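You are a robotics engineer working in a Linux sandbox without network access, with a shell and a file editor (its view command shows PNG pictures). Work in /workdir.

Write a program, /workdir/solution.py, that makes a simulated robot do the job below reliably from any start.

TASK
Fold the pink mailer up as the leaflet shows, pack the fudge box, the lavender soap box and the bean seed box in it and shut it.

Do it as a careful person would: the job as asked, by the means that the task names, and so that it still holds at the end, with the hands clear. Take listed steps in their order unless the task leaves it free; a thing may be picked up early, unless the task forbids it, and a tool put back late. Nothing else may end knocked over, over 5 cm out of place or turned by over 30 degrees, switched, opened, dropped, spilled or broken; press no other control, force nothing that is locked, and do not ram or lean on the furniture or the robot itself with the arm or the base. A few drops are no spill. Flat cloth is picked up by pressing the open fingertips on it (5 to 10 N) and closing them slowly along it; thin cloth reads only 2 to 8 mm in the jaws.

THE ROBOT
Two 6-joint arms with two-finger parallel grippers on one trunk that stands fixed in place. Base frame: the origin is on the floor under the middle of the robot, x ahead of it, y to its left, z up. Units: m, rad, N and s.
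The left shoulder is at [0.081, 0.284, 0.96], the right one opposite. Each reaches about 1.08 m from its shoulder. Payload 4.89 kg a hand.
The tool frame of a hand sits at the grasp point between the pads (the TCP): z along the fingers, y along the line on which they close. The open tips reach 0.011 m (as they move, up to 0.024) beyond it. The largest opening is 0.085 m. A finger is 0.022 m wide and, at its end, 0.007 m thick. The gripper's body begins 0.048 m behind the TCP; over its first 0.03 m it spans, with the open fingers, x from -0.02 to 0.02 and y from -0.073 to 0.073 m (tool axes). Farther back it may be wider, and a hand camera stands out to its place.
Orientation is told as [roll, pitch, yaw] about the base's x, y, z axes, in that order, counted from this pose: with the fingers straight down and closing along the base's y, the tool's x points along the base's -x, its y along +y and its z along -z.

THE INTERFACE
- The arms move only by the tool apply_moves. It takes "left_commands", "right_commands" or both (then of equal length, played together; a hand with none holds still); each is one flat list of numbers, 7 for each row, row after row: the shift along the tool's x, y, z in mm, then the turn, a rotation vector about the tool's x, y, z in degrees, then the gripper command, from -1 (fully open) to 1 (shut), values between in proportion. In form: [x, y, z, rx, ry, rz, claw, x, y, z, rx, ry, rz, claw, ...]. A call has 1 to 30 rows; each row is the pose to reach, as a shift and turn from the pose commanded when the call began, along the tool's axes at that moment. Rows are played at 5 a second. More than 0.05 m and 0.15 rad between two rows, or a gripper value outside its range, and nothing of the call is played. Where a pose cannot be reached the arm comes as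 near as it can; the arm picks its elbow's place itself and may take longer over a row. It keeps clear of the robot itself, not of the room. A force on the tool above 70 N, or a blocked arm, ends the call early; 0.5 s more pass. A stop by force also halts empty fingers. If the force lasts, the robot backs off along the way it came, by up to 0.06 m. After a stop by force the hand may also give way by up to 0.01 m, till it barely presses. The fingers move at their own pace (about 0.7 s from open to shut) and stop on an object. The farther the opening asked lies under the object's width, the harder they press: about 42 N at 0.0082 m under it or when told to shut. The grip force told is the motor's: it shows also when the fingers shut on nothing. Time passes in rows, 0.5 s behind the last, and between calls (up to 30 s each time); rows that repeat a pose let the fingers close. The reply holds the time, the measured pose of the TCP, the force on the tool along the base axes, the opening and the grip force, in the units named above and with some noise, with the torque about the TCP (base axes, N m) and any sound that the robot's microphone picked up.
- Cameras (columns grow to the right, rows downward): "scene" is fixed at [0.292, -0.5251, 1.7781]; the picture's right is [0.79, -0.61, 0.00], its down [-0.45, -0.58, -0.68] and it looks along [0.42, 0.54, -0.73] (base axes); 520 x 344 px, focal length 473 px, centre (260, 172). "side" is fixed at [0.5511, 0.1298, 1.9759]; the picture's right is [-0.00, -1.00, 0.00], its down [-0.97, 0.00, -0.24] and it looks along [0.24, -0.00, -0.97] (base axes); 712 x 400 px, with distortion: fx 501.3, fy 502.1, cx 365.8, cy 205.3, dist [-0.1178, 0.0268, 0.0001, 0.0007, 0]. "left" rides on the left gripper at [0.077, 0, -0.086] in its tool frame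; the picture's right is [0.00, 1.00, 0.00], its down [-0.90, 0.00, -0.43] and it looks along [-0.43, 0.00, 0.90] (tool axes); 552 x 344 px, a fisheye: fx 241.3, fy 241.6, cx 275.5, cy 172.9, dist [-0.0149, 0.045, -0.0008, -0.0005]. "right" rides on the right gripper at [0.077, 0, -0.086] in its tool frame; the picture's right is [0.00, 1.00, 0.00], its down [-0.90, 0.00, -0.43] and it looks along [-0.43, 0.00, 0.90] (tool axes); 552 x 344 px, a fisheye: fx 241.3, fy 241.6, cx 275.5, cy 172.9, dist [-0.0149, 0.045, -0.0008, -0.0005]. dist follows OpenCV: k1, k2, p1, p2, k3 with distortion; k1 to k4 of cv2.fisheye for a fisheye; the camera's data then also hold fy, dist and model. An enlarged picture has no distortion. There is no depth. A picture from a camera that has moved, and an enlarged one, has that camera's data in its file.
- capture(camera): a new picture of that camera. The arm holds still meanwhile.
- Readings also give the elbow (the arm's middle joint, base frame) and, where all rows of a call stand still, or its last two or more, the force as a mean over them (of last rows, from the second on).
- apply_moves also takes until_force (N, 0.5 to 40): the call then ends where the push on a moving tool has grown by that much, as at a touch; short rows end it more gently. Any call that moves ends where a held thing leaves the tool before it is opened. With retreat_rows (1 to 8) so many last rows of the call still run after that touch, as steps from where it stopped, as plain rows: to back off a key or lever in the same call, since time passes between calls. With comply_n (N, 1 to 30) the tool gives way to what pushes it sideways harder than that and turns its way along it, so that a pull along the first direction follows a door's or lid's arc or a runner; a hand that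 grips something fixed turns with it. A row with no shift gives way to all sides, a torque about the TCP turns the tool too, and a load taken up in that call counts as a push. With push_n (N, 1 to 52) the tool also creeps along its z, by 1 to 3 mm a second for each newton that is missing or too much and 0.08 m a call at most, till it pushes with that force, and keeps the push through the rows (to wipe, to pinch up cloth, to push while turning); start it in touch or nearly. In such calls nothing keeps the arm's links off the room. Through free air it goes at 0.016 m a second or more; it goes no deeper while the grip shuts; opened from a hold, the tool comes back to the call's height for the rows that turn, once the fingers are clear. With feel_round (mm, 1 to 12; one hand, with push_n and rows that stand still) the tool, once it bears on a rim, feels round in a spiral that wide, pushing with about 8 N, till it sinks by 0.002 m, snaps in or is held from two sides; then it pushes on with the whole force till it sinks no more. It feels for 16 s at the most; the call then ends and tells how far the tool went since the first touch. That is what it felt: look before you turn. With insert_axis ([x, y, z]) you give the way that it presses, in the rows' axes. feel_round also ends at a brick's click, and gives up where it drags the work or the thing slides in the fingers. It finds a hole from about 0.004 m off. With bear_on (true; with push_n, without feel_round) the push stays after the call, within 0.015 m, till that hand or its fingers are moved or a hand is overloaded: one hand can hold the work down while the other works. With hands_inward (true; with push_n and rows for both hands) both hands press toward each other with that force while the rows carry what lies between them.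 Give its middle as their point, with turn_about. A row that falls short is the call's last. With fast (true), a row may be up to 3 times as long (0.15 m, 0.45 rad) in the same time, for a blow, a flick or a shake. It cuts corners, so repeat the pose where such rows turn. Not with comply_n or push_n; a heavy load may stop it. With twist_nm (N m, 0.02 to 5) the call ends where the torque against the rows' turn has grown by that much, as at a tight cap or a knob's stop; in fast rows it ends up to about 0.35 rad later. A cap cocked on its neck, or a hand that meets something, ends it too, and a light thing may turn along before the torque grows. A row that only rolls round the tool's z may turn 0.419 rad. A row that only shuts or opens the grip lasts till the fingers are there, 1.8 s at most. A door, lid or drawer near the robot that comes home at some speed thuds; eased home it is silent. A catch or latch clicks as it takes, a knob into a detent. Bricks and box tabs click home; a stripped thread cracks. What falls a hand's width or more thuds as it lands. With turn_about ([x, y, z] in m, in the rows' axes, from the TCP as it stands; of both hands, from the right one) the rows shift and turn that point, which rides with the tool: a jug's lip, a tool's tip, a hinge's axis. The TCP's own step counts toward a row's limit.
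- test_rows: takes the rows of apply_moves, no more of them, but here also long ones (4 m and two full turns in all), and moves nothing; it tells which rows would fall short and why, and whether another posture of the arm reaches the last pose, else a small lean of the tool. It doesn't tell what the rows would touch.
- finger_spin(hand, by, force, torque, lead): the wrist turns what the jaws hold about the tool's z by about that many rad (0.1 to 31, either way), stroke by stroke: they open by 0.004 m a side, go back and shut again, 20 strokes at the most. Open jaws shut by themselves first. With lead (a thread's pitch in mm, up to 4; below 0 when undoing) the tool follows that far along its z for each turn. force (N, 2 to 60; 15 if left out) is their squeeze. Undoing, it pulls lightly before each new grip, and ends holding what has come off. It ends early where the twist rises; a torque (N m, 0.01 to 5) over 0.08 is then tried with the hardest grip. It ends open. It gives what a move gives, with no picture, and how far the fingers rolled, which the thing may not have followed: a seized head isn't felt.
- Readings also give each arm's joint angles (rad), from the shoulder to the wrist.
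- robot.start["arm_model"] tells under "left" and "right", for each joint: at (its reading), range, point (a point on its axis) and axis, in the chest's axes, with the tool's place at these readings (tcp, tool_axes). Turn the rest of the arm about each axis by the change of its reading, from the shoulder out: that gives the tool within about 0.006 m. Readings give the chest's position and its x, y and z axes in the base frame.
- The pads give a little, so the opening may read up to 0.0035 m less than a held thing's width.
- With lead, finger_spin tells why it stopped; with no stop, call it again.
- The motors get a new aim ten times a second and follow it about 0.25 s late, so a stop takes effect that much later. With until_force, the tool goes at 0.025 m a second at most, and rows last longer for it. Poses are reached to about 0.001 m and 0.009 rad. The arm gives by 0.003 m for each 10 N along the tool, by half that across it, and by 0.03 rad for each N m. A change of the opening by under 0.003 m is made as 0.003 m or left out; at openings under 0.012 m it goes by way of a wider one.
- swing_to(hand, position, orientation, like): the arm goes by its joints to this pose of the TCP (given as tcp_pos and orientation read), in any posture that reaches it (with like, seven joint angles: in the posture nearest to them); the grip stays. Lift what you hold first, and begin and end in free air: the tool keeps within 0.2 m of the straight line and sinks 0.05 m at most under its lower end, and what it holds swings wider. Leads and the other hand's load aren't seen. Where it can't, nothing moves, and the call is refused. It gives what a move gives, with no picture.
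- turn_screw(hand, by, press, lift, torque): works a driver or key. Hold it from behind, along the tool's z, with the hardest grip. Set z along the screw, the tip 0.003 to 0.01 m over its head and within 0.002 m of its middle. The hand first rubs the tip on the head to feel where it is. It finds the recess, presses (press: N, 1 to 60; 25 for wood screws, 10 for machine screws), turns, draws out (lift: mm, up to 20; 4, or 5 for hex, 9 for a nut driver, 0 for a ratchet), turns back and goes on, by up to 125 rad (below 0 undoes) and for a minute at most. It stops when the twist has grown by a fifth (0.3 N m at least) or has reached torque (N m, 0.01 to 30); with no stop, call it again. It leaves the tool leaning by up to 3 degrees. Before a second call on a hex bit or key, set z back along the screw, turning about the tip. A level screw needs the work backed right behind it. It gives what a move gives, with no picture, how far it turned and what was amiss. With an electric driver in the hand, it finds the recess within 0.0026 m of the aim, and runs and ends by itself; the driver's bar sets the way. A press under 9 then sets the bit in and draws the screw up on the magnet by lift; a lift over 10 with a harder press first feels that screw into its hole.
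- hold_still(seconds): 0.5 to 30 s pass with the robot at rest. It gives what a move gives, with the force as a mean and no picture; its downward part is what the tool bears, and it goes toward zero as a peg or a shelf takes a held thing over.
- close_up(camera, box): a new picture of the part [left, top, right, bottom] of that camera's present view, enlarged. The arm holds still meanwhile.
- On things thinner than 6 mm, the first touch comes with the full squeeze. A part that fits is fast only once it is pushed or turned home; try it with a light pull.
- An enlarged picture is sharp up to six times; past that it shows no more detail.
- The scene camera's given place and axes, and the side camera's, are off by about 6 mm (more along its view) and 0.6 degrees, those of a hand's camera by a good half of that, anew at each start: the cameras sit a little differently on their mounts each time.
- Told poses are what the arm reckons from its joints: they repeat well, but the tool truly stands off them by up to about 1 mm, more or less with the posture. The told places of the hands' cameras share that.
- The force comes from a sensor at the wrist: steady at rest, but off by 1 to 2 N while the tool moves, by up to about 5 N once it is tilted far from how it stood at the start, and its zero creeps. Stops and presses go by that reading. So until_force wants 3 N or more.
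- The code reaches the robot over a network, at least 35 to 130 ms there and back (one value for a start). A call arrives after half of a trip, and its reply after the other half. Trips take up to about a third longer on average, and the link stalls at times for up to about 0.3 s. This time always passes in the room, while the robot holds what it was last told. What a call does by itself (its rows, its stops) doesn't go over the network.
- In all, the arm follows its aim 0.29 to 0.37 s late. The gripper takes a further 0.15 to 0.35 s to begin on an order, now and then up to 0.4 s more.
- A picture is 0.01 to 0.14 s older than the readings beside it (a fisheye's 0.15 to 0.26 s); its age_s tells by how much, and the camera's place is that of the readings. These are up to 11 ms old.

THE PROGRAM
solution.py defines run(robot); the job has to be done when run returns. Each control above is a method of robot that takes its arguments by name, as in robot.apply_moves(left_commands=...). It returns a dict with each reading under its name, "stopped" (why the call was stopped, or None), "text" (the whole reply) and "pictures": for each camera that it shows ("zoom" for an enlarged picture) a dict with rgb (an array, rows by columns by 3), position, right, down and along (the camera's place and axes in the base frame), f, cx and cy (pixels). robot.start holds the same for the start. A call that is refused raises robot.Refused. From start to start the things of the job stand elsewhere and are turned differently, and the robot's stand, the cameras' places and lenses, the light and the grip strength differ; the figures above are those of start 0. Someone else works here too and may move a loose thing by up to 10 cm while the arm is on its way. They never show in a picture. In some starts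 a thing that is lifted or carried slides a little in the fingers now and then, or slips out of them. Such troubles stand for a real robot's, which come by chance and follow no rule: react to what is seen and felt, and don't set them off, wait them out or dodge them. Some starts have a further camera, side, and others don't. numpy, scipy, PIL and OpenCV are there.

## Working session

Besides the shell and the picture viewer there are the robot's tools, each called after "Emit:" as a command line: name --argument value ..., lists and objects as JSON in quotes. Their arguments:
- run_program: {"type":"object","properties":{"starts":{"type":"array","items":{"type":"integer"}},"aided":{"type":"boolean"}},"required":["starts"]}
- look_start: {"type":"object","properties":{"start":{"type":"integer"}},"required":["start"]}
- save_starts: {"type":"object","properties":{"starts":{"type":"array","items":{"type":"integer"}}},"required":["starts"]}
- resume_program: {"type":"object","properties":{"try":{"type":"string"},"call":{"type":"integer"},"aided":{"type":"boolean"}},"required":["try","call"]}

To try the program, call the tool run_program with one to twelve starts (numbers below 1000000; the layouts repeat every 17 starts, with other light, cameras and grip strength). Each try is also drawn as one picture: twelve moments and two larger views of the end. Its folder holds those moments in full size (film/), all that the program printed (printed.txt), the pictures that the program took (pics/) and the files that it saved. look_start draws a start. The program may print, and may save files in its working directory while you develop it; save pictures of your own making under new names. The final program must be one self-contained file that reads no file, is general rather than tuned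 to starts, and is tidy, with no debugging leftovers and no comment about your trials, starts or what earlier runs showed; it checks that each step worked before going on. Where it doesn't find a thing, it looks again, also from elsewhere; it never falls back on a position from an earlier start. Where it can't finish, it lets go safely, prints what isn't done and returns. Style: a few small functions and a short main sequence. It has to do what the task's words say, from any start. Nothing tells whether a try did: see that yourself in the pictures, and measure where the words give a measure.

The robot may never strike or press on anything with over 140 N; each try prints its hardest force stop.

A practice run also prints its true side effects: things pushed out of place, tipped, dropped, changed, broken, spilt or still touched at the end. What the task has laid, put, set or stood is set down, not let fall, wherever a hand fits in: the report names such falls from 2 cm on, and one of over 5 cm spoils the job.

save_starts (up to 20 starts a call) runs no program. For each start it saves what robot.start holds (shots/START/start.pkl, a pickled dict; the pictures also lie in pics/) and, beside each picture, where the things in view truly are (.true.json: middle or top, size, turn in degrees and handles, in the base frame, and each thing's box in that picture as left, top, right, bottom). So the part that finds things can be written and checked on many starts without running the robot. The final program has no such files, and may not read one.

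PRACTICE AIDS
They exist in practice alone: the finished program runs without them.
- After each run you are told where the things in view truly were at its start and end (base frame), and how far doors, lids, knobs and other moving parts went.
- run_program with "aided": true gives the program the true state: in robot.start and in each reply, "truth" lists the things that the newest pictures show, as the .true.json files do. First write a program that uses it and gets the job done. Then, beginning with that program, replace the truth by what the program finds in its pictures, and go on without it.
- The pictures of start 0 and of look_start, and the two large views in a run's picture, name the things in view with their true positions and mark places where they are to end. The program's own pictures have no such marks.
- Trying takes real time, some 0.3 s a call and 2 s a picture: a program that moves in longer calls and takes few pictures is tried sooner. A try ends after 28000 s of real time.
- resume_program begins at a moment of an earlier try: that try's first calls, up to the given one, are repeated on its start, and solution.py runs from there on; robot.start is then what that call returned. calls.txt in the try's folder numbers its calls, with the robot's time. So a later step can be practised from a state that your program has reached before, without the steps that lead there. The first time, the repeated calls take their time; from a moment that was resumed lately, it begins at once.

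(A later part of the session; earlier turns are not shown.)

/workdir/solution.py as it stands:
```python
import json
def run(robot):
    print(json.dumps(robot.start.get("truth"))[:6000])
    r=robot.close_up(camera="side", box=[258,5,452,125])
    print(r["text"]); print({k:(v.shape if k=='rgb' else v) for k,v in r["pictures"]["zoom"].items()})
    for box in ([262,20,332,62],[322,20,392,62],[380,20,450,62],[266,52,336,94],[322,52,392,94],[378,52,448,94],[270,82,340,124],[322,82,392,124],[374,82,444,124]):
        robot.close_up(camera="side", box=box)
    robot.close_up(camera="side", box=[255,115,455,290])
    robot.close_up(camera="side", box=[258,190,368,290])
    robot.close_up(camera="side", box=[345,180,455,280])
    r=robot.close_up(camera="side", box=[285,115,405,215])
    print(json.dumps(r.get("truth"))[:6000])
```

View /workdir/my/ortho0.png

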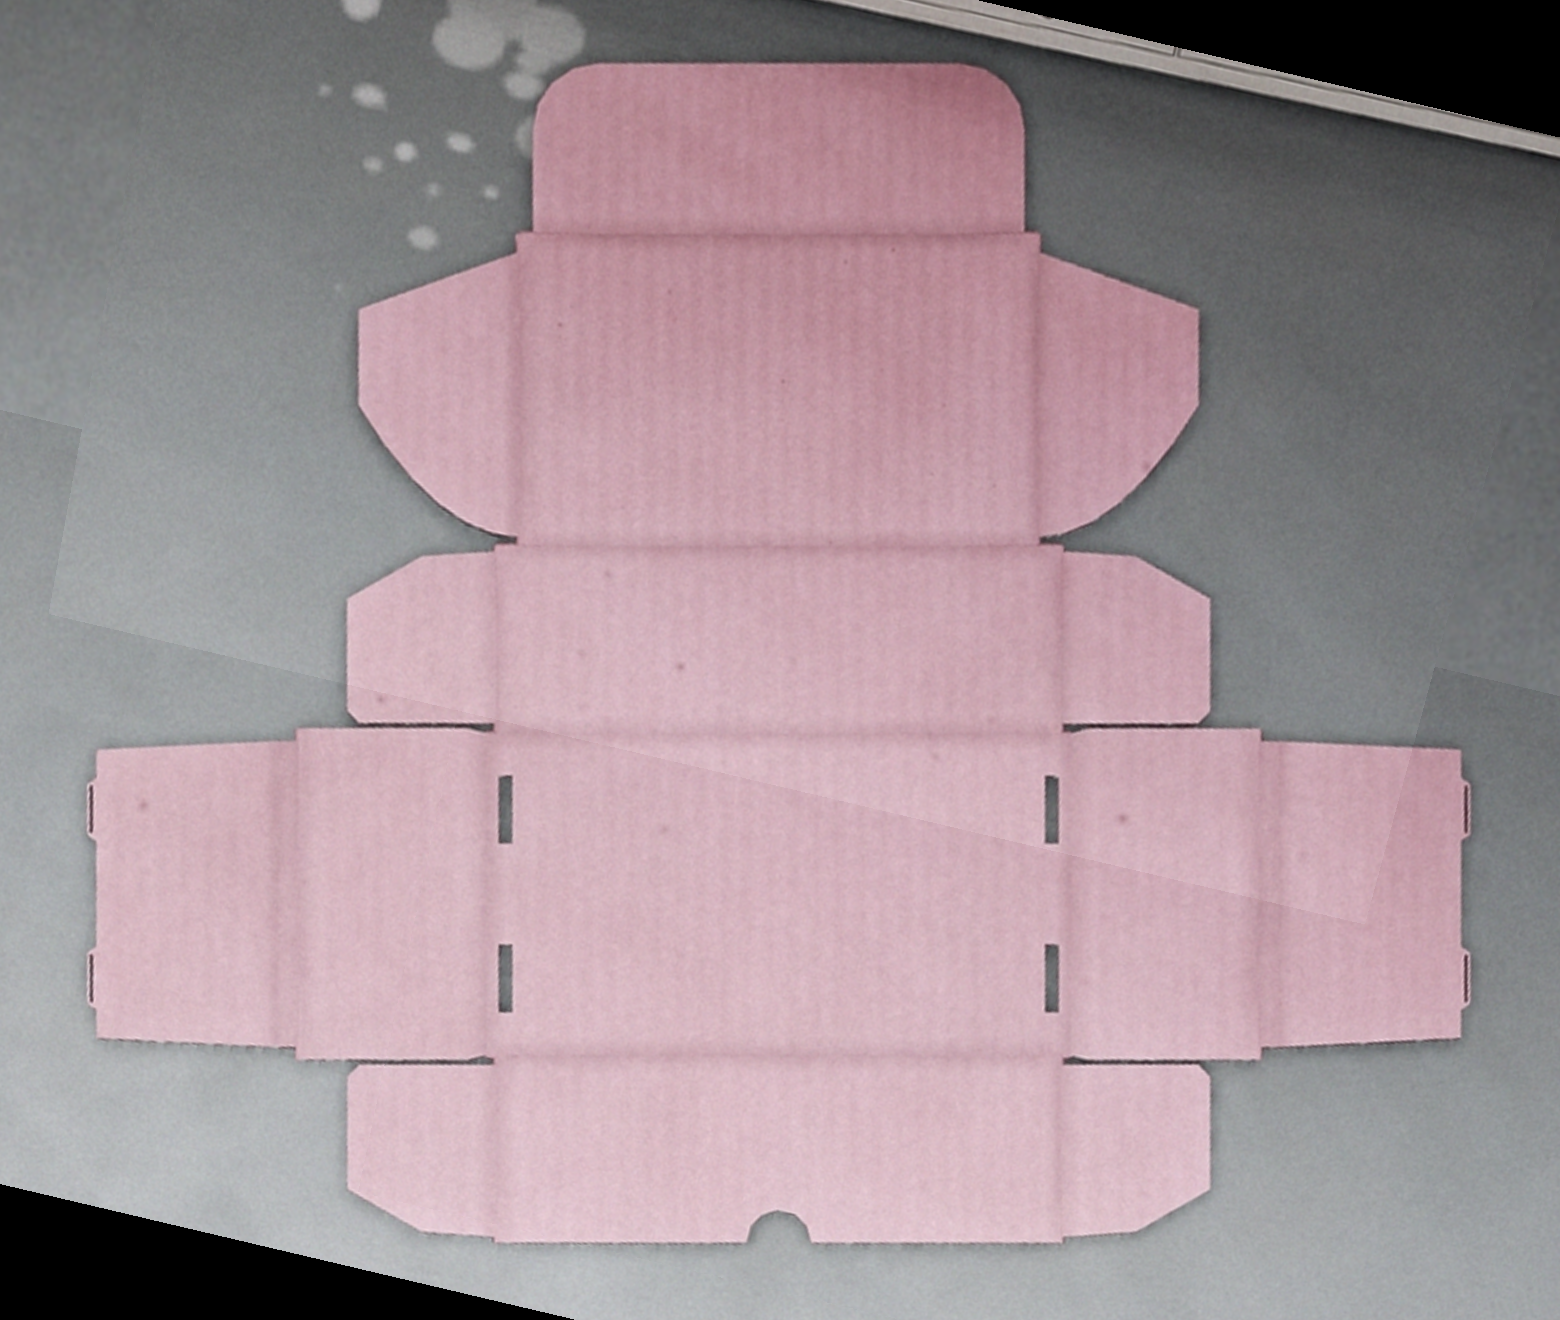

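```bash
mkdir -p /workdir/dev; cd /workdir/dev; cat > lib0.py <<'E'
import json
import numpy as np
from scipy.spatial.transform import Rotation as Rot, Slerp
np.set_printoptions(precision=1, suppress=True, linewidth=200)
DOWN = np.diag([-1.0, 1.0, -1.0])
TIP = 24.0

def unit(v):
    v = np.asarray(v, float); return v / np.linalg.norm(v)
def rotm(axis, deg):
    return Rot.from_rotvec(unit(axis) * np.radians(deg)).as_matrix()
def frame(z, cam):
    z = unit(z); x = np.asarray(cam, float); x = unit(x - z * (x @ z))
    return np.column_stack([x, np.cross(z, x), z])

class Rig:
    """poses in mm, base frame"""
    def __init__(s, robot):
        s.robot = robot; s.last = robot.start; s.cmd = {}; s.grip = {}; s.n = 0
        for h in ("left", "right"):
            s.cmd[h] = s.meas(h); s.grip[h] = float(np.clip(1 - 2 * s.last[h + "_opening"] / 0.085, -1, 1))
        s.O = np.zeros(3); s.B = np.eye(3)
    def meas(s, h):
        return np.array(s.last[h + "_tcp_pos"]) * 1000, Rot.from_euler("xyz", s.last[h + "_orientation"]).as_matrix() @ DOWN
    def set_box(s, xyz, yaw):
        s.O = np.array(xyz, float); s.B = rotm([0, 0, 1], yaw)
    def box_truth(s):
        m = [t for t in s.last["truth"] if t["name"] == "pink mailer"][0]
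        s.set_box([m["centre"][0] * 1000, m["centre"][1] * 1000, 740], m["yaw"])
    def W(s, p, R, tip=TIP):
        R = s.B @ R
        return s.O + s.B @ np.asarray(p, float) - R[:, 2] * tip, R
    def L(s, pose, tip=TIP):
        p, R = pose
        return s.B.T @ (p + R[:, 2] * tip - s.O), s.B.T @ R
    def rows(s, h, way, step, turn):
        p, R = s.cmd[h]; g = s.grip[h]; out = []
        for w in way:
            p2, R2 = w[0], w[1]; g2 = w[2] if len(w) > 2 else g
            rv = Rot.from_matrix(R.T @ R2).as_rotvec()
            n = max(1, int(np.ceil(max(np.linalg.norm(p2 - p) / step, np.degrees(np.linalg.norm(rv)) / turn) - 1e-6)))
            for k in range(1, n + 1):
                out.append((p + (p2 - p) * k / n, R @ Rot.from_rotvec(rv * k / n).as_matrix(), g + (g2 - g) * k / n))
            p, R, g = p2, R2, g2
        return out
    def move(s, left=None, right=None, step=40, turn=8, tag="", **kw):
        plan = {h: s.rows(h, w, step, turn) for h, w in (("left", left), ("right", right)) if w}
        n = max(map(len, plan.values()))
        for h in plan: plan[h] += [plan[h][-1]] * (n - len(plan[h]))
        for i in range(0, n, 30):
            args = {}
            for h, rows in plan.items():
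                p0, R0 = s.cmd[h]; flat = []
                for p, R, g in rows[i:i + 30]:
                    flat += [*(R0.T @ (p - p0)), *np.degrees(Rot.from_matrix(R0.T @ R).as_rotvec()), g]
                args[h + "_commands"] = [float(x) for x in flat]
            s.last = s.robot.apply_moves(**args, **kw); s.n += 1
            for h, rows in plan.items():
                p, R, g = rows[i:i + 30][-1]; s.cmd[h] = (p, R); s.grip[h] = g
            if s.last["stopped"] or "push_n" in kw:
                for h in plan: s.cmd[h] = s.meas(h)
            if s.last["stopped"]: break
        s.log(tag, list(plan))
        return s.last
    def log(s, tag, hands=("left", "right")):
        r = s.last; t = f"#{s.n} {tag} t={r['time']:.0f}"
        for h in hands:
            p, R = s.L(s.meas(h)); e = s.B.T @ (s.meas(h)[0] - s.cmd[h][0])
            t += f" | {h[0]} tip{p} err{e} F{s.B.T @ np.array(r[h + '_contact_force'])} op{r[h + '_opening'] * 1000:.1f}"
        if r["stopped"]: t += " STOP " + str(r["stopped"])[:150]
        print(t)
        if "truth" in r:
            T = r["truth"]; m = [x for x in T if x["name"] == "pink mailer"]
            t = "      "
            if m: t += f"box{s.B.T @ (np.array(m[0]['centre']) * 1000 - s.O)} yaw{m[0]['yaw']} tilt{m[0]['tilt']} "
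            t += " ".join("".join(w[0] for w in x["name"].split()[2:]).upper() + f"={x['now']:.0f}" for x in T if "moves" in x)
            print(t)
    def snap(s, cam, centre=None, half=150):
        if centre is None:
            r = s.robot.capture(camera=cam)
        else:
            c = s.robot.start["pictures"].get(cam) or s.pics[cam]
            q = s.O + s.B @ np.array(centre, float) - c["position"] * 1000; z = q @ c["along"]
            x, y, w = q @ c["right"] / z * c["f"] + c["cx"], q @ c["down"] / z * c["f"] + c["cy"], half / z * c["f"]
            H, Wd = c["rgb"].shape[:2]
            r = s.robot.close_up(camera=cam, box=[int(max(0, x - w)), int(max(0, y - w * .6)), int(min(Wd, x + w)), int(min(H, y + w * .6))])
        s.n += 1
        if "truth" in r: s.last = {**s.last, "truth": r["truth"]}
        return r
    def hold(s, t=1, tag="hold"):
        s.last = s.robot.hold_still(seconds=t); s.n += 1; s.log(tag)
E
cat > e1.py <<'E'
def run(robot):
    g = Rig(robot); g.box_truth()
    RL = frame([0.35,0,-1],[0,-1,0]); RR = frame([0,0,-1],[0,-1,0])
    r = g.move(left=[(*g.W([-30,0,120],RL),1)], right=[(*g.W([245,0,120],RR),1)], tag="above")
    print(r["text"]); print(r.keys(), r["pictures"].keys())
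    g.move(left=[g.W([40,0,15],RL)], right=[g.W([245,0,15],RR)], tag="near")
    r=g.move(right=[g.W([245,0,-6],RR)], until_force=3, step=2, tag="touch table"); print(r["text"])
    g.hold()
    g.move(right=[g.W([245,0,5],RR)], tag="up")
    r=g.move(left=[g.W([40,0,-6],RL)], until_force=6, step=2, tag="touch base")
    g.hold()
    g.snap("scene",[100,0,30],200)
    g.snap("right")
    g.move(right=[g.W([241,0,0.5],RR)], tag="down")
    for u in (239,238,237,236,235):
        g.move(right=[g.W([u,0,0.5],RR)], tag="in")
    for a in (3,6,10,15,20):
        a=np.radians(a)
        g.move(right=[g.W([98.3+7+130*np.cos(a),0,0.5+130*np.sin(a)],RR)], step=3, tag="lift")
    g.snap("scene",[100,0,30],200)
    g.log("end")
E
cat > mk <<'E'
#!/bin/bash
cd /workdir/dev; cat "$@" > ../solution.py; python3 -m py_compile ../solution.py
E
chmod +x mk; ./mk lib0.py e1.py
```

```text
(no output)
```

Emit:
run_program --starts '[10]' --aided true

```text
start 10: the program ran to its end; ended at 27 s after 21 calls; force stops 0; side effects: gift mailer is still touched; picture: runs/003_start10/film.png
truly, at the start (base frame, m): pink mailer middle [0.731, 0.028, 0.741], turned -87.0 degrees; fudge box middle [0.695, 0.374, 0.749], turned 166.0 degrees; pink mailer inside top [0.735, 0.028, 0.743], turned -87.0 degrees; lavender soap box middle [0.653, -0.233, 0.749], turned 126.0 degrees; bean seed box middle [0.785, -0.421, 0.749], turned -78.0 degrees; pink mailer left inner wall middle [0.721, 0.227, 0.741], turned to 0.0 degrees (shut 90.0, open 0.0); pink mailer left front ear middle [0.641, 0.142, 0.741], turned to -0.0 degrees (shut 90.0, open 0.0); pink mailer left wall top middle [0.722, 0.192, 0.741], turned to 0.0 degrees (shut 90.0, open 0.0); pink mailer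 left outer wall middle [0.724, 0.158, 0.741], turned to -0.0 degrees (shut 90.0, open 0.0); pink mailer left back ear middle [0.809, 0.151, 0.741], turned to 0.0 degrees (shut 90.0, open 0.0); pink mailer front wall middle [0.646, 0.023, 0.741], turned to 0.0 degrees (shut 90.0, open 0.0); pink mailer right inner wall middle [0.742, -0.171, 0.741], turned to 0.0 degrees (shut 90.0, open 0.0); pink mailer right front ear middle [0.654, -0.095, 0.741], turned to -0.0 degrees (shut 90.0, open 0.0); pink mailer right wall top middle [0.74, -0.137, 0.741], turned to 0.0 degrees (shut 90.0, open 0.0); pink mailer right outer wall middle [0.738, -0.102, 0.741], turned to -0.0 degrees (shut 90.0, open 0.0); pink mailer back wall middle [0.817, 0.032, 0.741], turned to -0.0 degrees (shut 90.0, open 0.0)
truly, at the end (base frame, m): pink mailer middle [0.731, 0.028, 0.741], turned -87.0 degrees; fudge box middle [0.695, 0.374, 0.749], turned 166.0 degrees; pink mailer inside top [0.735, 0.029, 0.743], turned -87.0 degrees; lavender soap box middle [0.653, -0.233, 0.749], turned 126.0 degrees; bean seed box middle [0.785, -0.421, 0.749], turned -78.0 degrees; pink mailer right inner wall middle [0.742, -0.17, 0.742], turned to -0.0 degrees (shut 90.0, open 0.0); pink mailer right wall top middle [0.74, -0.136, 0.742], turned to -0.0 degrees (shut 90.0, open 0.0); pink mailer front wall middle [0.646, 0.024, 0.742], turned to 0.0 degrees (shut 90.0, open 0.0); pink mailer back wall middle [0.817, 0.033, 0.741], turned to 0.0 degrees (shut 90.0, open 0.0); pink mailer right outer wall middle [0.738, -0.101, 0.742], turned to 0.1 degrees (shut 90.0, open 0.0); pink mailer right front ear middle [0.654, -0.095, 0.742], turned to 0.0 degrees (shut 90.0, open 0.0); pink mailer right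 back ear middle [0.822, -0.086, 0.741], turned to 0.0 degrees (shut 90.0, open 0.0); pink mailer left outer wall middle [0.724, 0.158, 0.741], turned to 0.0 degrees (shut 90.0, open 0.0); pink mailer left front ear middle [0.641, 0.142, 0.742], turned to -0.0 degrees (shut 90.0, open 0.0); pink mailer lid middle [0.901, 0.037, 0.741], turned to -0.0 degrees (shut 90.0, open 0.0); pink mailer left back ear middle [0.809, 0.151, 0.742], turned to 0.0 degrees (shut 90.0, open 0.0)
truly, parts that move: pink mailer left inner wall turns from 90 (shut) to 0 (open) degrees: 0 at the start, 0 to 0 on the way, 0 at the end; pink mailer left front ear turns from 90 (shut) to 0 (open) degrees: -0 at the start, -0 to -0 on the way, -0 at the end; pink mailer left wall top turns from 90 (shut) to 0 (open) degrees: 0 at the start, 0 to 0 on the way, 0 at the end; pink mailer left outer wall turns from 90 (shut) to 0 (open) degrees: -0 at the start, -0 to -0 on the way, 0 at the end; pink mailer left back ear turns from 90 (shut) to 0 (open) degrees: 0 at the start, 0 to 0 on the way, 0 at the end; pink mailer front wall turns from 90 (shut) to 0 (open) degrees: 0 at the start, 0 to 0 on the way, 0 at the end; pink mailer right inner wall turns from 90 (shut) to 0 (open) degrees: 0 at the start, 0 to 0 on the way, -0 at the end; pink mailer right front ear turns from 90 (shut) to 0 (open) degrees: -0 at the start, -0 to -0 on the way, 0 at the end
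.8  0.4  5.1] err[-0.1  0.   0.1] F[-0.4  0.1  2.1] op0.0 | r tip[244.4  -0.1   4.4] err[-0.6 -0.1 -0.6] F[-0.  -0.2 -0.1] op0.0
      box[0. 0. 1.] yaw-87.0 tilt0 RIW=-0 RWT=-0 FW=0 BW=0 ROW=0 RFE=0 RBE=0 LOW=0 LFE=0 LBE=0 L=-0
#10 down t=14 | r tip[240.7   0.4   0.5] err[-0.3  0.4  0. ] F[0.3 0.6 1.1] op0.0
      box[0. 0. 1.] yaw-87.0 tilt0 RIW=-0 RWT=-0 FW=0 BW=0 ROW=0 RFE=0 RBE=0 LOW=0 LFE=0 LBE=0 L=-0
#11 in t=15 | r tip[238.3   0.    0.3] err[-0.7  0.  -0.2] F[0.8 0.3 0.3] op0.0
      box[0. 0. 1.] yaw-87.0 tilt0 RIW=-0 RWT=-0 FW=0 BW=0 ROW=0 RFE=0 RBE=0 LOW=0 LFE=0 LBE=0 L=-0
#12 in t=16 | r tip[237.6  -0.5   0.4] err[-0.4 -0.5 -0.1] F[0.6 0.2 0.1] op0.0
      box[0. 0. 1.] yaw-87.0 tilt0 RIW=-0 RWT=-0 FW=0 BW=0 ROW=0 RFE=0 RBE=0 LOW=0 LFE=0 LBE=0 L=-0
#13 in t=17 | r tip[236.5   0.    0.4] err[-0.5  0.  -0.1] F[ 1.8 -0.4  2.6] op0.0
      box[0. 0. 1.] yaw-87.0 tilt0 RIW=-0 RWT=-0 FW=0 BW=0 ROW=0 RFE=0 RBE=0 LOW=0 LFE=0 LBE=0 L=-0
#14 in t=18 | r tip[235.6  -0.2   0.3] err[-0.4 -0.2 -0.2] F[0.5 0.1 0.6] op0.0
      box[0. 0. 1.] yaw-87.0 tilt0 RIW=-0 RWT=-0 FW=0 BW=0 ROW=0 RFE=0 RBE=0 LOW=0 LFE=0 LBE=0 L=-0
#15 in t=19 | r tip[234.3   0.1   0.7] err[-0.7  0.1  0.2] F[ 1.6 -0.2  0.1] op0.0
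      box[0. 0. 1.] yaw-87.0 tilt0 RIW=-0 RWT=-0 FW=0 BW=0 ROW=0 RFE=0 RBE=0 LOW=0 LFE=0 L=0 LBE=0
#16 lift t=20 | r tip[234.4  -0.3   6.8] err[-0.7 -0.3 -0.5] F[ 0.1 -0.1 -0.2] op0.0
      box[0. 0. 1.] yaw-87.0 tilt0 RIW=-0 RWT=-0 FW=0 BW=-0 ROW=0 RFE=0 RBE=0 LOW=0 LFE=-0 L=0 LBE=0
#17 lift t=22 | r tip[234.4  -0.3  13.7] err[-0.2 -0.3 -0.4] F[ 0.1 -0.  -0.8] op0.0
      box[0. 0. 1.] yaw-87.0 tilt0 RIW=-0 RWT=-0 FW=0 BW=-0 ROW=0 RFE=0 RBE=0 LOW=0 LFE=-0 L=0 LBE=0
#18 lift t=24 | r tip[233.2  -0.4  22.2] err[-0.1 -0.4 -0.9] F[-0.3 -0.3 -1. ] op0.0
      box[0. 0. 1.] yaw-87.0 tilt0 RIW=-0 RWT=-0 FW=0 BW=-0 ROW=0 RFE=0 RBE=0 LOW=0 LFE=-0 L=0 LBE=0
#19 lift t=25 | r tip[230.3  -0.1  33.7] err[-0.6 -0.1 -0.4] F[ 0.   0.1 -0.5] op0.0
      box[0. 0. 1.] yaw-87.0 tilt0 RIW=-0 RWT=-0 FW=0 BW=-0 ROW=0 RFE=0 RBE=0 LOW=0 LFE=-0 L=-0 LBE=0
#20 lift t=27 | r tip[227.4  -0.2  44.3] err[-0.1 -0.2 -0.7] F[ 0.2  0.4 -0.9] op0.0
      box[0. 0. 1.] yaw-87.0 tilt0 RIW=-0 RWT=-0 FW=0 BW=0 ROW=0 RFE=0 RBE=0 LOW=0 LFE=-0 L=-0 LBE=0
#21 end t=27 | l tip[39.8  0.3  5.1] err[-0.1 -0.1  0.1] F[-1.  -0.4  1.7] op0.0 | r tip[227.4  -0.2  44.3] err[-0.1 -0.2 -0.7] F[ 0.2  0.4 -0.9] op0.0
      box[0. 0. 1.] yaw-87.0 tilt0 RIW=-0 RWT=-0 FW=0 BW=0 ROW=0 RFE=0 RBE=0 LOW=0 LFE=-0 L=-0 LBE=0
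```

```bash
cd /workdir; d=$(ls -d runs/* | tail -1); cat $d/printed.txt; ls $d/pics
```

```text
#1 above t=2 | l tip[-29.9   0.1 120.1] err[0.2 0.1 0.1] F[-0.8 -0.5  0.2] op0.0 | r tip[244.1   0.3 120.1] err[-0.9  0.3  0.1] F[-0.2  0.   0.2] op0.0
      box[0. 0. 1.] yaw-87.0 tilt0 RIW=0 RWT=0 LOW=-0 FW=0 BW=-0 LFE=-0 ROW=-0 LBE=0 LWT=0 RFE=-0 RBE=0
time: 2.2
left_tcp_pos: [0.7291, 0.0657, 0.8828]
left_orientation: [-0.335, -0.002, 0.049]
left_contact_force: [-0.5, 0.8, 0.2]
left_torque: [-0.11, -0.06, 0.03]
left_opening: 0.0
left_finger_force: 25.4
left_joint angles: [0.204, 0.672, 0.0, 1.407, 2.166, 1.246, 0.267]
left_elbow: [0.317, 0.36, 1.2931]
right_tcp_pos: [0.7441, -0.2157, 0.8841]
right_orientation: [0.0, 0.001, 0.054]
right_contact_force: [0.0, 0.2, 0.2]
right_torque: [-0.02, -0.01, 0.0]
right_opening: 0.0
right_finger_force: 27.2
right_joint angles: [0.101, 0.634, 0.0, 1.403, 2.035, 1.571, 0.047]
right_elbow: [0.3098, -0.3881, 1.3029]
left joints allow a turn about the tool's z of: [3.316, -2.793]
right joints allow a turn about the tool's z of: [2.967, -2.967]
chest position: [-0.0001, 0.0001, 0.96]
chest axes: [[1.0, 0.0, 0.0], [0.0, 1.0, 0.0], [0.0, 0.0, 1.0]]
dict_keys(['stopped', 'text', 'time', 'left_tcp_pos', 'left_orientation', 'left_contact_force', 'left_torque', 'left_opening', 'left_finger_force', 'left_joint angles', 'left_elbow', 'right_tcp_pos', 'right_orientation', 'right_contact_force', 'right_torque', 'right_opening', 'right_finger_force', 'right_joint angles', 'right_elbow', "left joints allow a turn about the tool's z of", "right joints allow a turn about the tool's z of", 'chest position', 'chest axes', 'truth', 'pictures']) dict_keys([])
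#2 near t=4 | l tip[39.6  0.5 15.8] err[-0.4  0.4  0.7] F[-1.  -0.7  0.1] op0.0 | r tip[244.8   0.1  15.1] err[-0.2  0.1  0.1] F[-0.  -0.4  0.5] op0.0
      box[0. 0. 1.] yaw-87.0 tilt0 RIW=0 RWT=0 FW=0 BW=-0 ROW=-0 RFE=-0 RBE=0 LOW=-0 LFE=-0 LBE=0 L=-0
#3 touch table t=6 | r tip[244.7  -0.1   0.5] err[0. 0. 0.] F[ 0.1 -0.2  1.2] op0.0 STOP stopped in row 10 (right hand): the force on the tool changed by as much as was asked; the commanded pose now lies on the row's line, as far along as 
      box[0. 0. 1.] yaw-87.0 tilt0 RIW=0 RWT=0 FW=0 BW=-0 ROW=-0 RFE=-0 RBE=0 LOW=-0 LFE=-0 LBE=0 L=-0
time: 6.5
left_tcp_pos: [0.733, -0.0036, 0.7782]
left_orientation: [-0.339, -0.004, 0.049]
left_contact_force: [-0.7, 0.8, 0.4]
left_torque: [-0.09, -0.09, 0.04]
left_opening: 0.0
left_finger_force: 25.1
left_joint angles: [0.295, 0.88, 0.0, 1.339, 2.34, 1.255, 0.363]
left_elbow: [0.371, 0.318, 1.2309]
right_tcp_pos: [0.7437, -0.2164, 0.7645]
right_orientation: [0.0, 0.0, 0.054]
right_contact_force: [-0.2, -0.1, 1.2]
right_torque: [0.01, -0.02, 0.03]
right_opening: 0.0
right_finger_force: 27.5
right_joint angles: [0.101, 0.789, 0.0, 1.485, 2.272, 1.571, 0.047]
right_elbow: [0.359, -0.383, 1.2599]
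right joints allow a turn about the tool's z of: [2.967, -2.967]
chest position: [-0.0002, 0.0001, 0.96]
chest axes: [[1.0, 0.0, 0.0], [0.0, 1.0, 0.0], [0.0, 0.0, 1.0]]
stopped in row 10 (right hand): the force on the tool changed by as much as was asked; the commanded pose now lies on the row's line, as far along as the tool got
#4 hold t=8 | l tip[39.6  0.4 15.5] err[-0.4  0.3  0.4] F[-0.8 -0.5  0.5] op0.0 | r tip[244.6  -0.1   0.5] err[-0.1  0.   0. ] F[-0.1  0.   0.6] op0.0
      box[0. 0. 1.] yaw-87.0 tilt0 RIW=0 RWT=0 FW=0 BW=-0 ROW=-0 RFE=-0 RBE=0 LOW=-0 LFE=-0 LBE=0 L=-0
#5 up t=9 | r tip[244.4  -0.2   4.4] err[-0.6 -0.2 -0.6] F[-0.1  0.   0.1] op0.0
      box[0. 0. 1.] yaw-87.0 tilt0 RIW=0 RWT=0 FW=0 BW=-0 ROW=-0 RFE=-0 RBE=0 LOW=-0 LFE=-0 LBE=0 L=-0
#6 touch base t=12 | l tip[39.9  0.4  5. ] err[0. 0. 0.] F[-0.5  0.1  2. ] op0.0 STOP stopped in row 10 (left hand): the force on the tool changed by as much as was asked; the commanded pose now lies on the row's line, as far along as t
      box[0. 0. 1.] yaw-87.0 tilt0 RIW=-0 RWT=-0 FW=0 BW=0 ROW=0 RFE=0 RBE=0 LOW=0 LFE=0 LBE=0 L=-0
#7 hold t=13 | l tip[39.8  0.4  5.1] err[-0.1  0.   0.1] F[-0.4  0.1  2.1] op0.0 | r tip[244.4  -0.1   4.4] err[-0.6 -0.1 -0.6] F[-0.  -0.2 -0.1] op0.0
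      box[0. 0. 1.] yaw-87.0 tilt0 RIW=-0 RWT=-0 FW=0 BW=0 ROW=0 RFE=0 RBE=0 LOW=0 LFE=0 LBE=0 L=-0
#10 down t=14 | r tip[240.7   0.4   0.5] err[-0.3  0.4  0. ] F[0.3 0.6 1.1] op0.0
      box[0. 0. 1.] yaw-87.0 tilt0 RIW=-0 RWT=-0 FW=0 BW=0 ROW=0 RFE=0 RBE=0 LOW=0 LFE=0 LBE=0 L=-0
#11 in t=15 | r tip[238.3   0.    0.3] err[-0.7  0.  -0.2] F[0.8 0.3 0.3] op0.0
      box[0. 0. 1.] yaw-87.0 tilt0 RIW=-0 RWT=-0 FW=0 BW=0 ROW=0 RFE=0 RBE=0 LOW=0 LFE=0 LBE=0 L=-0
#12 in t=16 | r tip[237.6  -0.5   0.4] err[-0.4 -0.5 -0.1] F[0.6 0.2 0.1] op0.0
      box[0. 0. 1.] yaw-87.0 tilt0 RIW=-0 RWT=-0 FW=0 BW=0 ROW=0 RFE=0 RBE=0 LOW=0 LFE=0 LBE=0 L=-0
#13 in t=17 | r tip[236.5   0.    0.4] err[-0.5  0.  -0.1] F[ 1.8 -0.4  2.6] op0.0
      box[0. 0. 1.] yaw-87.0 tilt0 RIW=-0 RWT=-0 FW=0 BW=0 ROW=0 RFE=0 RBE=0 LOW=0 LFE=0 LBE=0 L=-0
#14 in t=18 | r tip[235.6  -0.2   0.3] err[-0.4 -0.2 -0.2] F[0.5 0.1 0.6] op0.0
      box[0. 0. 1.] yaw-87.0 tilt0 RIW=-0 RWT=-0 FW=0 BW=0 ROW=0 RFE=0 RBE=0 LOW=0 LFE=0 LBE=0 L=-0
#15 in t=19 | r tip[234.3   0.1   0.7] err[-0.7  0.1  0.2] F[ 1.6 -0.2  0.1] op0.0
      box[0. 0. 1.] yaw-87.0 tilt0 RIW=-0 RWT=-0 FW=0 BW=0 ROW=0 RFE=0 RBE=0 LOW=0 LFE=0 L=0 LBE=0
#16 lift t=20 | r tip[234.4  -0.3   6.8] err[-0.7 -0.3 -0.5] F[ 0.1 -0.1 -0.2] op0.0
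      box[0. 0. 1.] yaw-87.0 tilt0 RIW=-0 RWT=-0 FW=0 BW=-0 ROW=0 RFE=0 RBE=0 LOW=0 LFE=-0 L=0 LBE=0
#17 lift t=22 | r tip[234.4  -0.3  13.7] err[-0.2 -0.3 -0.4] F[ 0.1 -0.  -0.8] op0.0
      box[0. 0. 1.] yaw-87.0 tilt0 RIW=-0 RWT=-0 FW=0 BW=-0 ROW=0 RFE=0 RBE=0 LOW=0 LFE=-0 L=0 LBE=0
#18 lift t=24 | r tip[233.2  -0.4  22.2] err[-0.1 -0.4 -0.9] F[-0.3 -0.3 -1. ] op0.0
      box[0. 0. 1.] yaw-87.0 tilt0 RIW=-0 RWT=-0 FW=0 BW=-0 ROW=0 RFE=0 RBE=0 LOW=0 LFE=-0 L=0 LBE=0
#19 lift t=25 | r tip[230.3  -0.1  33.7] err[-0.6 -0.1 -0.4] F[ 0.   0.1 -0.5] op0.0
      box[0. 0. 1.] yaw-87.0 tilt0 RIW=-0 RWT=-0 FW=0 BW=-0 ROW=0 RFE=0 RBE=0 LOW=0 LFE=-0 L=-0 LBE=0
#20 lift t=27 | r tip[227.4  -0.2  44.3] err[-0.1 -0.2 -0.7] F[ 0.2  0.4 -0.9] op0.0
      box[0. 0. 1.] yaw-87.0 tilt0 RIW=-0 RWT=-0 FW=0 BW=0 ROW=0 RFE=0 RBE=0 LOW=0 LFE=-0 L=-0 LBE=0
#21 end t=27 | l tip[39.8  0.3  5.1] err[-0.1 -0.1  0.1] F[-1.  -0.4  1.7] op0.0 | r tip[227.4  -0.2  44.3] err[-0.1 -0.2 -0.7] F[ 0.2  0.4 -0.9] op0.0
      box[0. 0. 1.] yaw-87.0 tilt0 RIW=-0 RWT=-0 FW=0 BW=0 ROW=0 RFE=0 RBE=0 LOW=0 LFE=-0 L=-0 LBE=0
000_left.json
000_left.png
000_right.json
000_right.png
000_scene.json
000_scene.png
000_side.json
000_side.png
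010_zoom.json
010_zoom.png
011_right.json
011_right.png
025_zoom.json
025_zoom.png
```

```bash
cd /workdir/dev; python3 - <<'E'
s=open('lib0.py').read()
s=s.replace("DOWN = np.diag","LOG = open('log.txt','w')\ndef print(*a):\n    LOG.write(' '.join(map(str,a))+'\\n'); LOG.flush()\nDOWN = np.diag",1)
s=s.replace('''str(r["stopped"])[:150]''','''str(r["stopped"])[11:80]''')
s=s.replace('''        print(t)
        if "truth" in r:''','''        if "truth" in r:''').replace('''            t = "      "\n''','''            t += " | "\n''')
s=s.replace('''for x in T if "moves" in x)
            print(t)''','''for x in T if "moves" in x and abs(x["now"]) > 0.5)
        print(t)''')
s=s.replace("tip{p} err{e} F","{p} e{e} F")
open('lib0.py','w').write(s)
E
cat > e2.py <<'E'
def run(robot):
    g = Rig(robot); g.box_truth()
    RL = frame([0.45,0,-1],[-1,0,0]); RR = frame([0,0,-1],[1,0,0])
    g.move(left=[(*g.W([-30,30,120],RL),1)], right=[(*g.W([50,-135,120],RR),1)], tag="above")
    g.move(left=[g.W([-20,30,12],RL)], right=[g.W([50,-130,8],RR)], tag="near")
    g.move(left=[g.W([-20,30,-6],RL)], until_force=6, step=2, tag="touch base")
    p,R=g.cmd["left"]; g.move(left=[(p-[0,0,4],R)], step=2, tag="press")
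    g.move(right=[g.W([50,-127,0.8],RR)], tag="down")
    g.move(right=[g.W([50,-110,0.8],RR)], until_force=5, step=1, tag="in")
    g.hold()
    v0=g.L(g.cmd["right"])[0][1]+0.6
    g.move(right=[g.W([50,v0,0.8],RR)], tag="more")
    r=-v0-7-54
    print("radius",r)
    for a in (2,4,7,10,15,20,30,40,50,60):
        a=np.radians(a)
        g.move(right=[g.W([50,-54-7-r*np.cos(a),0.8+r*np.sin(a)*(1 if a<0.2 else 0.9)],RR)], step=2, tag="lift")
    g.snap("scene",[0,0,30],200)
    g.snap("side",[0,0,30],200)
    g.move(right=[g.W([50,-130,45],RR)], step=10, tag="release")
    g.hold(3)
    g.snap("scene",[0,0,30],200)
E
./mk lib0.py e2.py; cat > last <<'E'
#!/bin/bash
cd /workdir; d=$(ls -d runs/* | tail -1); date; echo $d; cat $d/log.txt 2>/dev/null | cut -c1-${1:-260} || ls $d; ls $d/pics | grep png | grep -v ^000 | tr '\n' ' '
E
chmod +x last
```

```text
(no output)
```

Emit:
run_program --starts '[10]' --aided true

```text
start 10: the program ran to its end; ended at 33 s after 23 calls; force stops 0; side effects: gift mailer is still touched; picture: runs/004_start10/film.png
truly, at the start (base frame, m): pink mailer middle [0.731, 0.028, 0.741], turned -87.0 degrees; fudge box middle [0.695, 0.374, 0.749], turned 166.0 degrees; pink mailer inside top [0.735, 0.028, 0.743], turned -87.0 degrees; lavender soap box middle [0.653, -0.233, 0.749], turned 126.0 degrees; bean seed box middle [0.785, -0.421, 0.749], turned -78.0 degrees; pink mailer left inner wall middle [0.721, 0.227, 0.741], turned to 0.0 degrees (shut 90.0, open 0.0); pink mailer left front ear middle [0.641, 0.142, 0.741], turned to -0.0 degrees (shut 90.0, open 0.0); pink mailer left wall top middle [0.722, 0.192, 0.741], turned to 0.0 degrees (shut 90.0, open 0.0); pink mailer left outer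 wall middle [0.724, 0.158, 0.741], turned to -0.0 degrees (shut 90.0, open 0.0); pink mailer left back ear middle [0.809, 0.151, 0.741], turned to 0.0 degrees (shut 90.0, open 0.0); pink mailer front wall middle [0.646, 0.023, 0.741], turned to 0.0 degrees (shut 90.0, open 0.0); pink mailer right inner wall middle [0.742, -0.171, 0.741], turned to 0.0 degrees (shut 90.0, open 0.0); pink mailer right front ear middle [0.654, -0.095, 0.741], turned to -0.0 degrees (shut 90.0, open 0.0); pink mailer right wall top middle [0.74, -0.137, 0.741], turned to 0.0 degrees (shut 90.0, open 0.0); pink mailer right outer wall middle [0.738, -0.102, 0.741], turned to -0.0 degrees (shut 90.0, open 0.0); pink mailer back wall middle [0.817, 0.032, 0.741], turned to -0.0 degrees (shut 90.0, open 0.0)
truly, at the end (base frame, m): pink mailer middle [0.731, 0.028, 0.741], turned -87.0 degrees; fudge box middle [0.695, 0.374, 0.749], turned 166.0 degrees; pink mailer inside top [0.735, 0.028, 0.743], turned -87.0 degrees; lavender soap box middle [0.653, -0.233, 0.749], turned 126.0 degrees; bean seed box middle [0.785, -0.421, 0.749], turned -78.0 degrees; pink mailer back wall middle [0.817, 0.032, 0.741], turned to 0.0 degrees (shut 90.0, open 0.0); pink mailer front wall middle [0.646, 0.023, 0.741], turned to -0.0 degrees (shut 90.0, open 0.0); pink mailer right front ear middle [0.654, -0.095, 0.742], turned to 0.0 degrees (shut 90.0, open 0.0); pink mailer left back ear middle [0.809, 0.151, 0.742], turned to 0.0 degrees (shut 90.0, open 0.0); pink mailer left outer wall middle [0.724, 0.158, 0.741], turned to 0.0 degrees (shut 90.0, open 0.0); pink mailer left wall top middle [0.723, 0.192, 0.742], turned to -0.0 degrees (shut 90.0, open 0.0); pink mailer lid middle [0.901, 0.037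, 0.741], turned to -0.0 degrees (shut 90.0, open 0.0); pink mailer left front ear middle [0.641, 0.142, 0.742], turned to 0.0 degrees (shut 90.0, open 0.0); pink mailer right back ear middle [0.822, -0.086, 0.742], turned to 0.0 degrees (shut 90.0, open 0.0); pink mailer left lid wing middle [0.895, 0.147, 0.741], turned to 0.0 degrees (shut 90.0, open 0.0); pink mailer right outer wall middle [0.738, -0.102, 0.742], turned to 0.0 degrees (shut 90.0, open 0.0)
truly, parts that move: pink mailer left inner wall turns from 90 (shut) to 0 (open) degrees: 0 at the start, 0 to 0 on the way, 0 at the end; pink mailer left front ear turns from 90 (shut) to 0 (open) degrees: -0 at the start, -0 to -0 on the way, 0 at the end; pink mailer left wall top turns from 90 (shut) to 0 (open) degrees: 0 at the start, 0 to 0 on the way, -0 at the end; pink mailer left outer wall turns from 90 (shut) to 0 (open) degrees: -0 at the start, -0 to -0 on the way, 0 at the end; pink mailer left back ear turns from 90 (shut) to 0 (open) degrees: 0 at the start, 0 to 0 on the way, 0 at the end; pink mailer front wall turns from 90 (shut) to 0 (open) degrees: 0 at the start, 0 to 0 on the way, -0 at the end; pink mailer right inner wall turns from 90 (shut) to 0 (open) degrees: 0 at the start, 0 to 0 on the way, 0 at the end; pink mailer right front ear turns from 90 (shut) to 0 (open) degrees: -0 at the start, -0 to -0 on the way, 0 at the end
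```

```bash
/workdir/dev/last
```

```text
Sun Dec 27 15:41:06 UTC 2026
runs/004_start10
#1 above t=3 | l [-29.8  30.4 119.4] e[ 0.2  0.4 -0.6] F[-0.9 -0.5  0.4] op0.0 | r [  49.7 -135.2  120.1] e[-0.4 -0.2  0.1] F[ 0.6 -0.1  0.1] op0.0 | box[0. 0. 1.] yaw-87.0 tilt0 
#2 near t=5 | l [-20.6  30.3  12.2] e[-0.7  0.3  0.2] F[-1.1 -0.1  0.4] op0.0 | r [  50.  -129.8    7.8] e[-0.   0.2 -0.2] F[ 0.1 -0.1  0.4] op0.0 | box[0. 0. 1.] yaw-87.0 tilt0 
#3 touch base t=6 | l [-20.5  30.6   8.2] e[0. 0. 0.] F[-1.1 -1.   1.7] op0.0 STOP row 5 (left hand): the force on the tool changed by as much as was as | box[0. 0. 1.] yaw-87.0 tilt0 
#4 press t=7 | l [-20.5  30.6   8. ] e[0.  0.  3.8] F[-1.3 -2.7  8.4] op0.0 | box[0. 0. 1.] yaw-87.0 tilt0 
#5 down t=8 | r [  49.6 -127.5    0.9] e[-0.5 -0.5  0.1] F[ 0.2 -0.2  0.5] op0.0 | box[0. 0. 1.] yaw-87.0 tilt0 
#6 in t=11 | r [  49.8 -119.8    3. ] e[0. 0. 0.] F[-0.2 -0.1  2.7] op0.0 STOP row 10 (right hand): the force on the tool changed by as much as was  | box[0. 0. 2.] yaw-87.0 tilt0 
#7 hold t=12 | l [-20.5  30.6   8.2] e[0. 0. 4.] F[-0.9 -0.3  1.9] op0.0 | r [  49.7 -119.9    2.9] e[-0.  -0.1 -0.1] F[-0.8  0.6  3.3] op0.0 | box[0. 0. 2.] yaw-87.0 tilt0 
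#8 more t=14 | r [  49.8 -119.9    2.5] e[-0.3 -0.7  1.7] F[ 1.  -3.1  7.8] op0.0 | box[0. 0. 2.] yaw-87.0 tilt0 
radius 58.217253863372136
#9 lift t=15 | r [  49.8 -119.8    2.8] e[-0.3 -0.7 -0. ] F[ 0.5 -1.8  4.9] op0.0 | box[0. 0. 2.] yaw-87.0 tilt0 
#10 lift t=16 | r [  49.8 -119.9    3. ] e[-0.3 -0.8 -1.9] F[ 0.4 -1.4  2.4] op0.0 | box[0. 0. 2.] yaw-87.0 tilt0 
#11 lift t=17 | r [  50.3 -119.7    5.7] e[ 0.2 -0.9 -2.2] F[-0.4 -0.2 -0.2] op0.0 | box[0. 0. 2.] yaw-87.0 tilt0 
#12 lift t=18 | r [  50.2 -119.7    8.4] e[ 0.1 -1.4 -2.5] F[-0.1 -0.2 -0.7] op0.0 | box[0. 0. 2.] yaw-87.0 tilt0 
#13 lift t=19 | r [  50.4 -117.7   12.2] e[ 0.3 -0.5 -2.2] F[-0.  -0.4 -0.3] op0.0 | box[0. 0. 2.] yaw-87.0 tilt0 
#14 lift t=21 | r [  49.9 -116.4   16. ] e[-0.2 -0.7 -2.7] F[ 0.3  0.1 -0.5] op0.0 | box[0. 0. 2.] yaw-87.0 tilt0 
#15 lift t=22 | r [  50.  -112.2   24.2] e[-0.1 -0.7 -2.8] F[ 0.   0.1 -0.4] op0.0 | box[0. 0. 2.] yaw-87.0 tilt0 
#16 lift t=24 | r [  50.3 -106.2   32.3] e[ 0.2 -0.6 -2.2] F[ 0.5 -0.6 -0.8] op0.0 | box[0. 0. 2.] yaw-87.0 tilt0 
#17 lift t=26 | r [ 50.3 -99.9  38.3] e[ 0.2 -1.4 -2.6] F[ 0.2 -0.2 -0.7] op0.0 | box[0. 0. 2.] yaw-87.0 tilt0 
#18 lift t=28 | r [ 50.1 -90.9  43.4] e[ 0.  -0.8 -2.8] F[-0.2 -0.2 -0.4] op0.0 | box[0. 0. 2.] yaw-87.0 tilt0 
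#21 release t=30 | r [  50.7 -131.1   42.4] e[ 0.6 -1.1 -2.6] F[ 0.1  0.6 -0.4] op0.0 | box[0. 0. 2.] yaw-87.0 tilt0 
#22 hold t=33 | l [-20.7  30.6   8.2] e[-0.1  0.   4. ] F[-1.3 -0.7  1.5] op0.0 | r [  50.6 -131.    42.3] e[ 0.5 -1.  -2.7] F[ 0.3  0.9 -0.4] op0.0 | box[0. 0. 1.] yaw-87.0 tilt0 
023_zoom.png 024_zoom.png 028_zoom.png 
```

```bash
cd /workdir/dev; python3 - <<'E'
s=open('lib0.py').read()
s=s.replace('''            s.last = s.robot.apply_moves(**args, **kw); s.n += 1
''','''            before = dict(s.cmd)
            s.last = s.robot.apply_moves(**args, **kw); s.n += 1
''')
s=s.replace('''            if s.last["stopped"] or "push_n" in kw:
                for h in plan: s.cmd[h] = s.meas(h)
''','''            if s.last["stopped"]:
                m = re.search(r"row (\\d+)", s.last["stopped"])
                for h, rows in plan.items():
                    pm, Rm = s.meas(h)
                    if m and "row's line" in s.last["stopped"]:
                        k = int(m.group(1)); pts = [before[h]] + rows[i:i + 30]
                        a, b = pts[k - 1][0], pts[k][0]; d = b - a
                        t = (pm - a) @ d / max(d @ d, 1e-9)
                        s.cmd[h] = (a + t * d, pts[k][1])
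                    else: s.cmd[h] = (pm, Rm)
            elif "push_n" in kw:
                for h in plan: s.cmd[h] = s.meas(h)
''')
s=s.replace("import json","import json, re, time")
s=s.replace('''t={r['time']:.0f}"''','''t={r['time']:.0f}/{time.time()-T0:.0f}"''').replace("DOWN = np.diag","T0 = time.time()\nDOWN = np.diag",1)
open('lib0.py','w').write(s)
E
cat > e3.py <<'E'
def run(robot):
    g = Rig(robot); g.box_truth()
    RL = frame([0.45,0,-1],[-1,0,0]); RR = frame([0,0,-1],[1,0,0])
    g.move(left=[(*g.W([-30,30,120],RL),1)], right=[(*g.W([50,-135,120],RR),1)], tag="above")
    g.move(left=[g.W([-20,30,10],RL)], right=[g.W([50,-130,8],RR)], tag="near")
    r=g.move(left=[g.W([-20,30,8],RL)]*5, push_n=20, bear_on=True, tag="bear"); print(r["text"][-400:])
    g.snap("scene",[50,-125,20],40)
    def probe(R, grip, off, u, tip=TIP, z=0.0):
        g.move(right=[(*g.W([u,-125-off,15],R,tip),grip)], tag="over")
        g.move(right=[g.W([u,-119-off,z],R,tip)], tag="down")
        for v in (-117.5,-116.5,-115.5,-114.5,-113.5):
            g.move(right=[g.W([u,v-off,z],R,tip)], tag=f"in {v}")
        for zz,dv in ((2,0),(4,0),(8,0.5),(14,1.8)):
            g.move(right=[g.W([u,v-off+dv,zz],R,tip)], step=2, tag=f"up {zz}")
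        g.move(right=[g.W([u,-135-off,14],R,tip)], tag="away")
    probe(RR,1,7,50)
    g.log("both")
    probe(frame([0,0,-1],[0,-1,0]),1,11,50)
    g.snap("scene",[50,-135,30],40)
    g.log("both")
    # inner face of the outer finger, open hand
    probe(RR,-1,-42.5,60,tip=11)
    g.snap("scene",[60,-90,50],80)
    g.log("both")
E
./mk lib0.py e3.py
```

```text
(no output)
```

Emit:
run_program --starts '[10]' --aided true

```text
start 10: the program ran to its end; ended at 51 s after 42 calls; force stops 0; side effects: gift mailer is still touched; picture: runs/005_start10/film.png
truly, at the start (base frame, m): pink mailer middle [0.731, 0.028, 0.741], turned -87.0 degrees; fudge box middle [0.695, 0.374, 0.749], turned 166.0 degrees; pink mailer inside top [0.735, 0.028, 0.743], turned -87.0 degrees; lavender soap box middle [0.653, -0.233, 0.749], turned 126.0 degrees; bean seed box middle [0.785, -0.421, 0.749], turned -78.0 degrees; pink mailer left inner wall middle [0.721, 0.227, 0.741], turned to 0.0 degrees (shut 90.0, open 0.0); pink mailer left front ear middle [0.641, 0.142, 0.741], turned to -0.0 degrees (shut 90.0, open 0.0); pink mailer left wall top middle [0.722, 0.192, 0.741], turned to 0.0 degrees (shut 90.0, open 0.0); pink mailer left outer wall middle [0.724, 0.158, 0.741], turned to -0.0 degrees (shut 90.0, open 0.0); pink mailer left back ear middle [0.809, 0.151, 0.741], turned to 0.0 degrees (shut 90.0, open 0.0); pink mailer front wall middle [0.646, 0.023, 0.741], turned to 0.0 degrees (shut 90.0, open 0.0); pink mailer right inner wall middle [0.742, -0.171, 0.741], turned to 0.0 degrees (shut 90.0, open 0.0); pink mailer right front ear middle [0.654, -0.095, 0.741], turned to -0.0 degrees (shut 90.0, open 0.0); pink mailer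 right wall top middle [0.74, -0.137, 0.741], turned to 0.0 degrees (shut 90.0, open 0.0); pink mailer right outer wall middle [0.738, -0.102, 0.741], turned to -0.0 degrees (shut 90.0, open 0.0); pink mailer back wall middle [0.817, 0.032, 0.741], turned to -0.0 degrees (shut 90.0, open 0.0)
truly, at the end (base frame, m): pink mailer middle [0.734, 0.025, 0.741], turned -87.0 degrees; fudge box middle [0.695, 0.374, 0.749], turned 166.0 degrees; pink mailer inside top [0.738, 0.025, 0.743], turned -87.0 degrees; lavender soap box middle [0.653, -0.233, 0.749], turned 126.0 degrees; bean seed box middle [0.785, -0.421, 0.749], turned -78.0 degrees; pink mailer front wall middle [0.649, 0.02, 0.742], turned to 0.6 degrees (shut 90.0, open 0.0); pink mailer right front ear middle [0.657, -0.098, 0.742], turned to -0.0 degrees (shut 90.0, open 0.0); pink mailer back wall middle [0.819, 0.03, 0.741], turned to 0.0 degrees (shut 90.0, open 0.0); pink mailer left back ear middle [0.811, 0.149, 0.742], turned to 0.0 degrees (shut 90.0, open 0.0); pink mailer left outer wall middle [0.726, 0.155, 0.742], turned to 0.0 degrees (shut 90.0, open 0.0); pink mailer right outer wall middle [0.741, -0.105, 0.742], turned to 0.0 degrees (shut 90.0, open 0.0); pink mailer left wall top middle [0.724, 0.19, 0.742], turned to -0.0 degrees (shut 90.0, open 0.0); pink mailer lid middle [0.903, 0.035, 0.742], turned to -0.0 degrees (shut 90.0, open 0.0); pink mailer right wall top middle [0.743, -0.139, 0.742], turned to -0.0 degrees (shut 90.0, open 0.0); pink mailer left front ear middle [0.643, 0.139, 0.742], turned to 0.0 degrees (shut 90.0, open 0.0); pink mailer right back ear middle [0.824, -0.089, 0.742], turned to 0.0 degrees (shut 90.0, open 0.0)
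truly, parts that move: pink mailer left inner wall turns from 90 (shut) to 0 (open) degrees: 0 at the start, 0 to 0 on the way, 0 at the end; pink mailer left front ear turns from 90 (shut) to 0 (open) degrees: -0 at the start, -0 to -0 on the way, 0 at the end; pink mailer left wall top turns from 90 (shut) to 0 (open) degrees: 0 at the start, 0 to 0 on the way, -0 at the end; pink mailer left outer wall turns from 90 (shut) to 0 (open) degrees: -0 at the start, -0 to -0 on the way, 0 at the end; pink mailer left back ear turns from 90 (shut) to 0 (open) degrees: 0 at the start, 0 to 0 on the way, 0 at the end; pink mailer front wall turns from 90 (shut) to 0 (open) degrees: 0 at the start, 0 to 3.1 on the way, 0.6 at the end; pink mailer right inner wall turns from 90 (shut) to 0 (open) degrees: 0 at the start, 0 to 0 on the way, 0 at the end; pink mailer right front ear turns from 90 (shut) to 0 (open) degrees: -0 at the start, -0 to -0 on the way, -0 at the end
```

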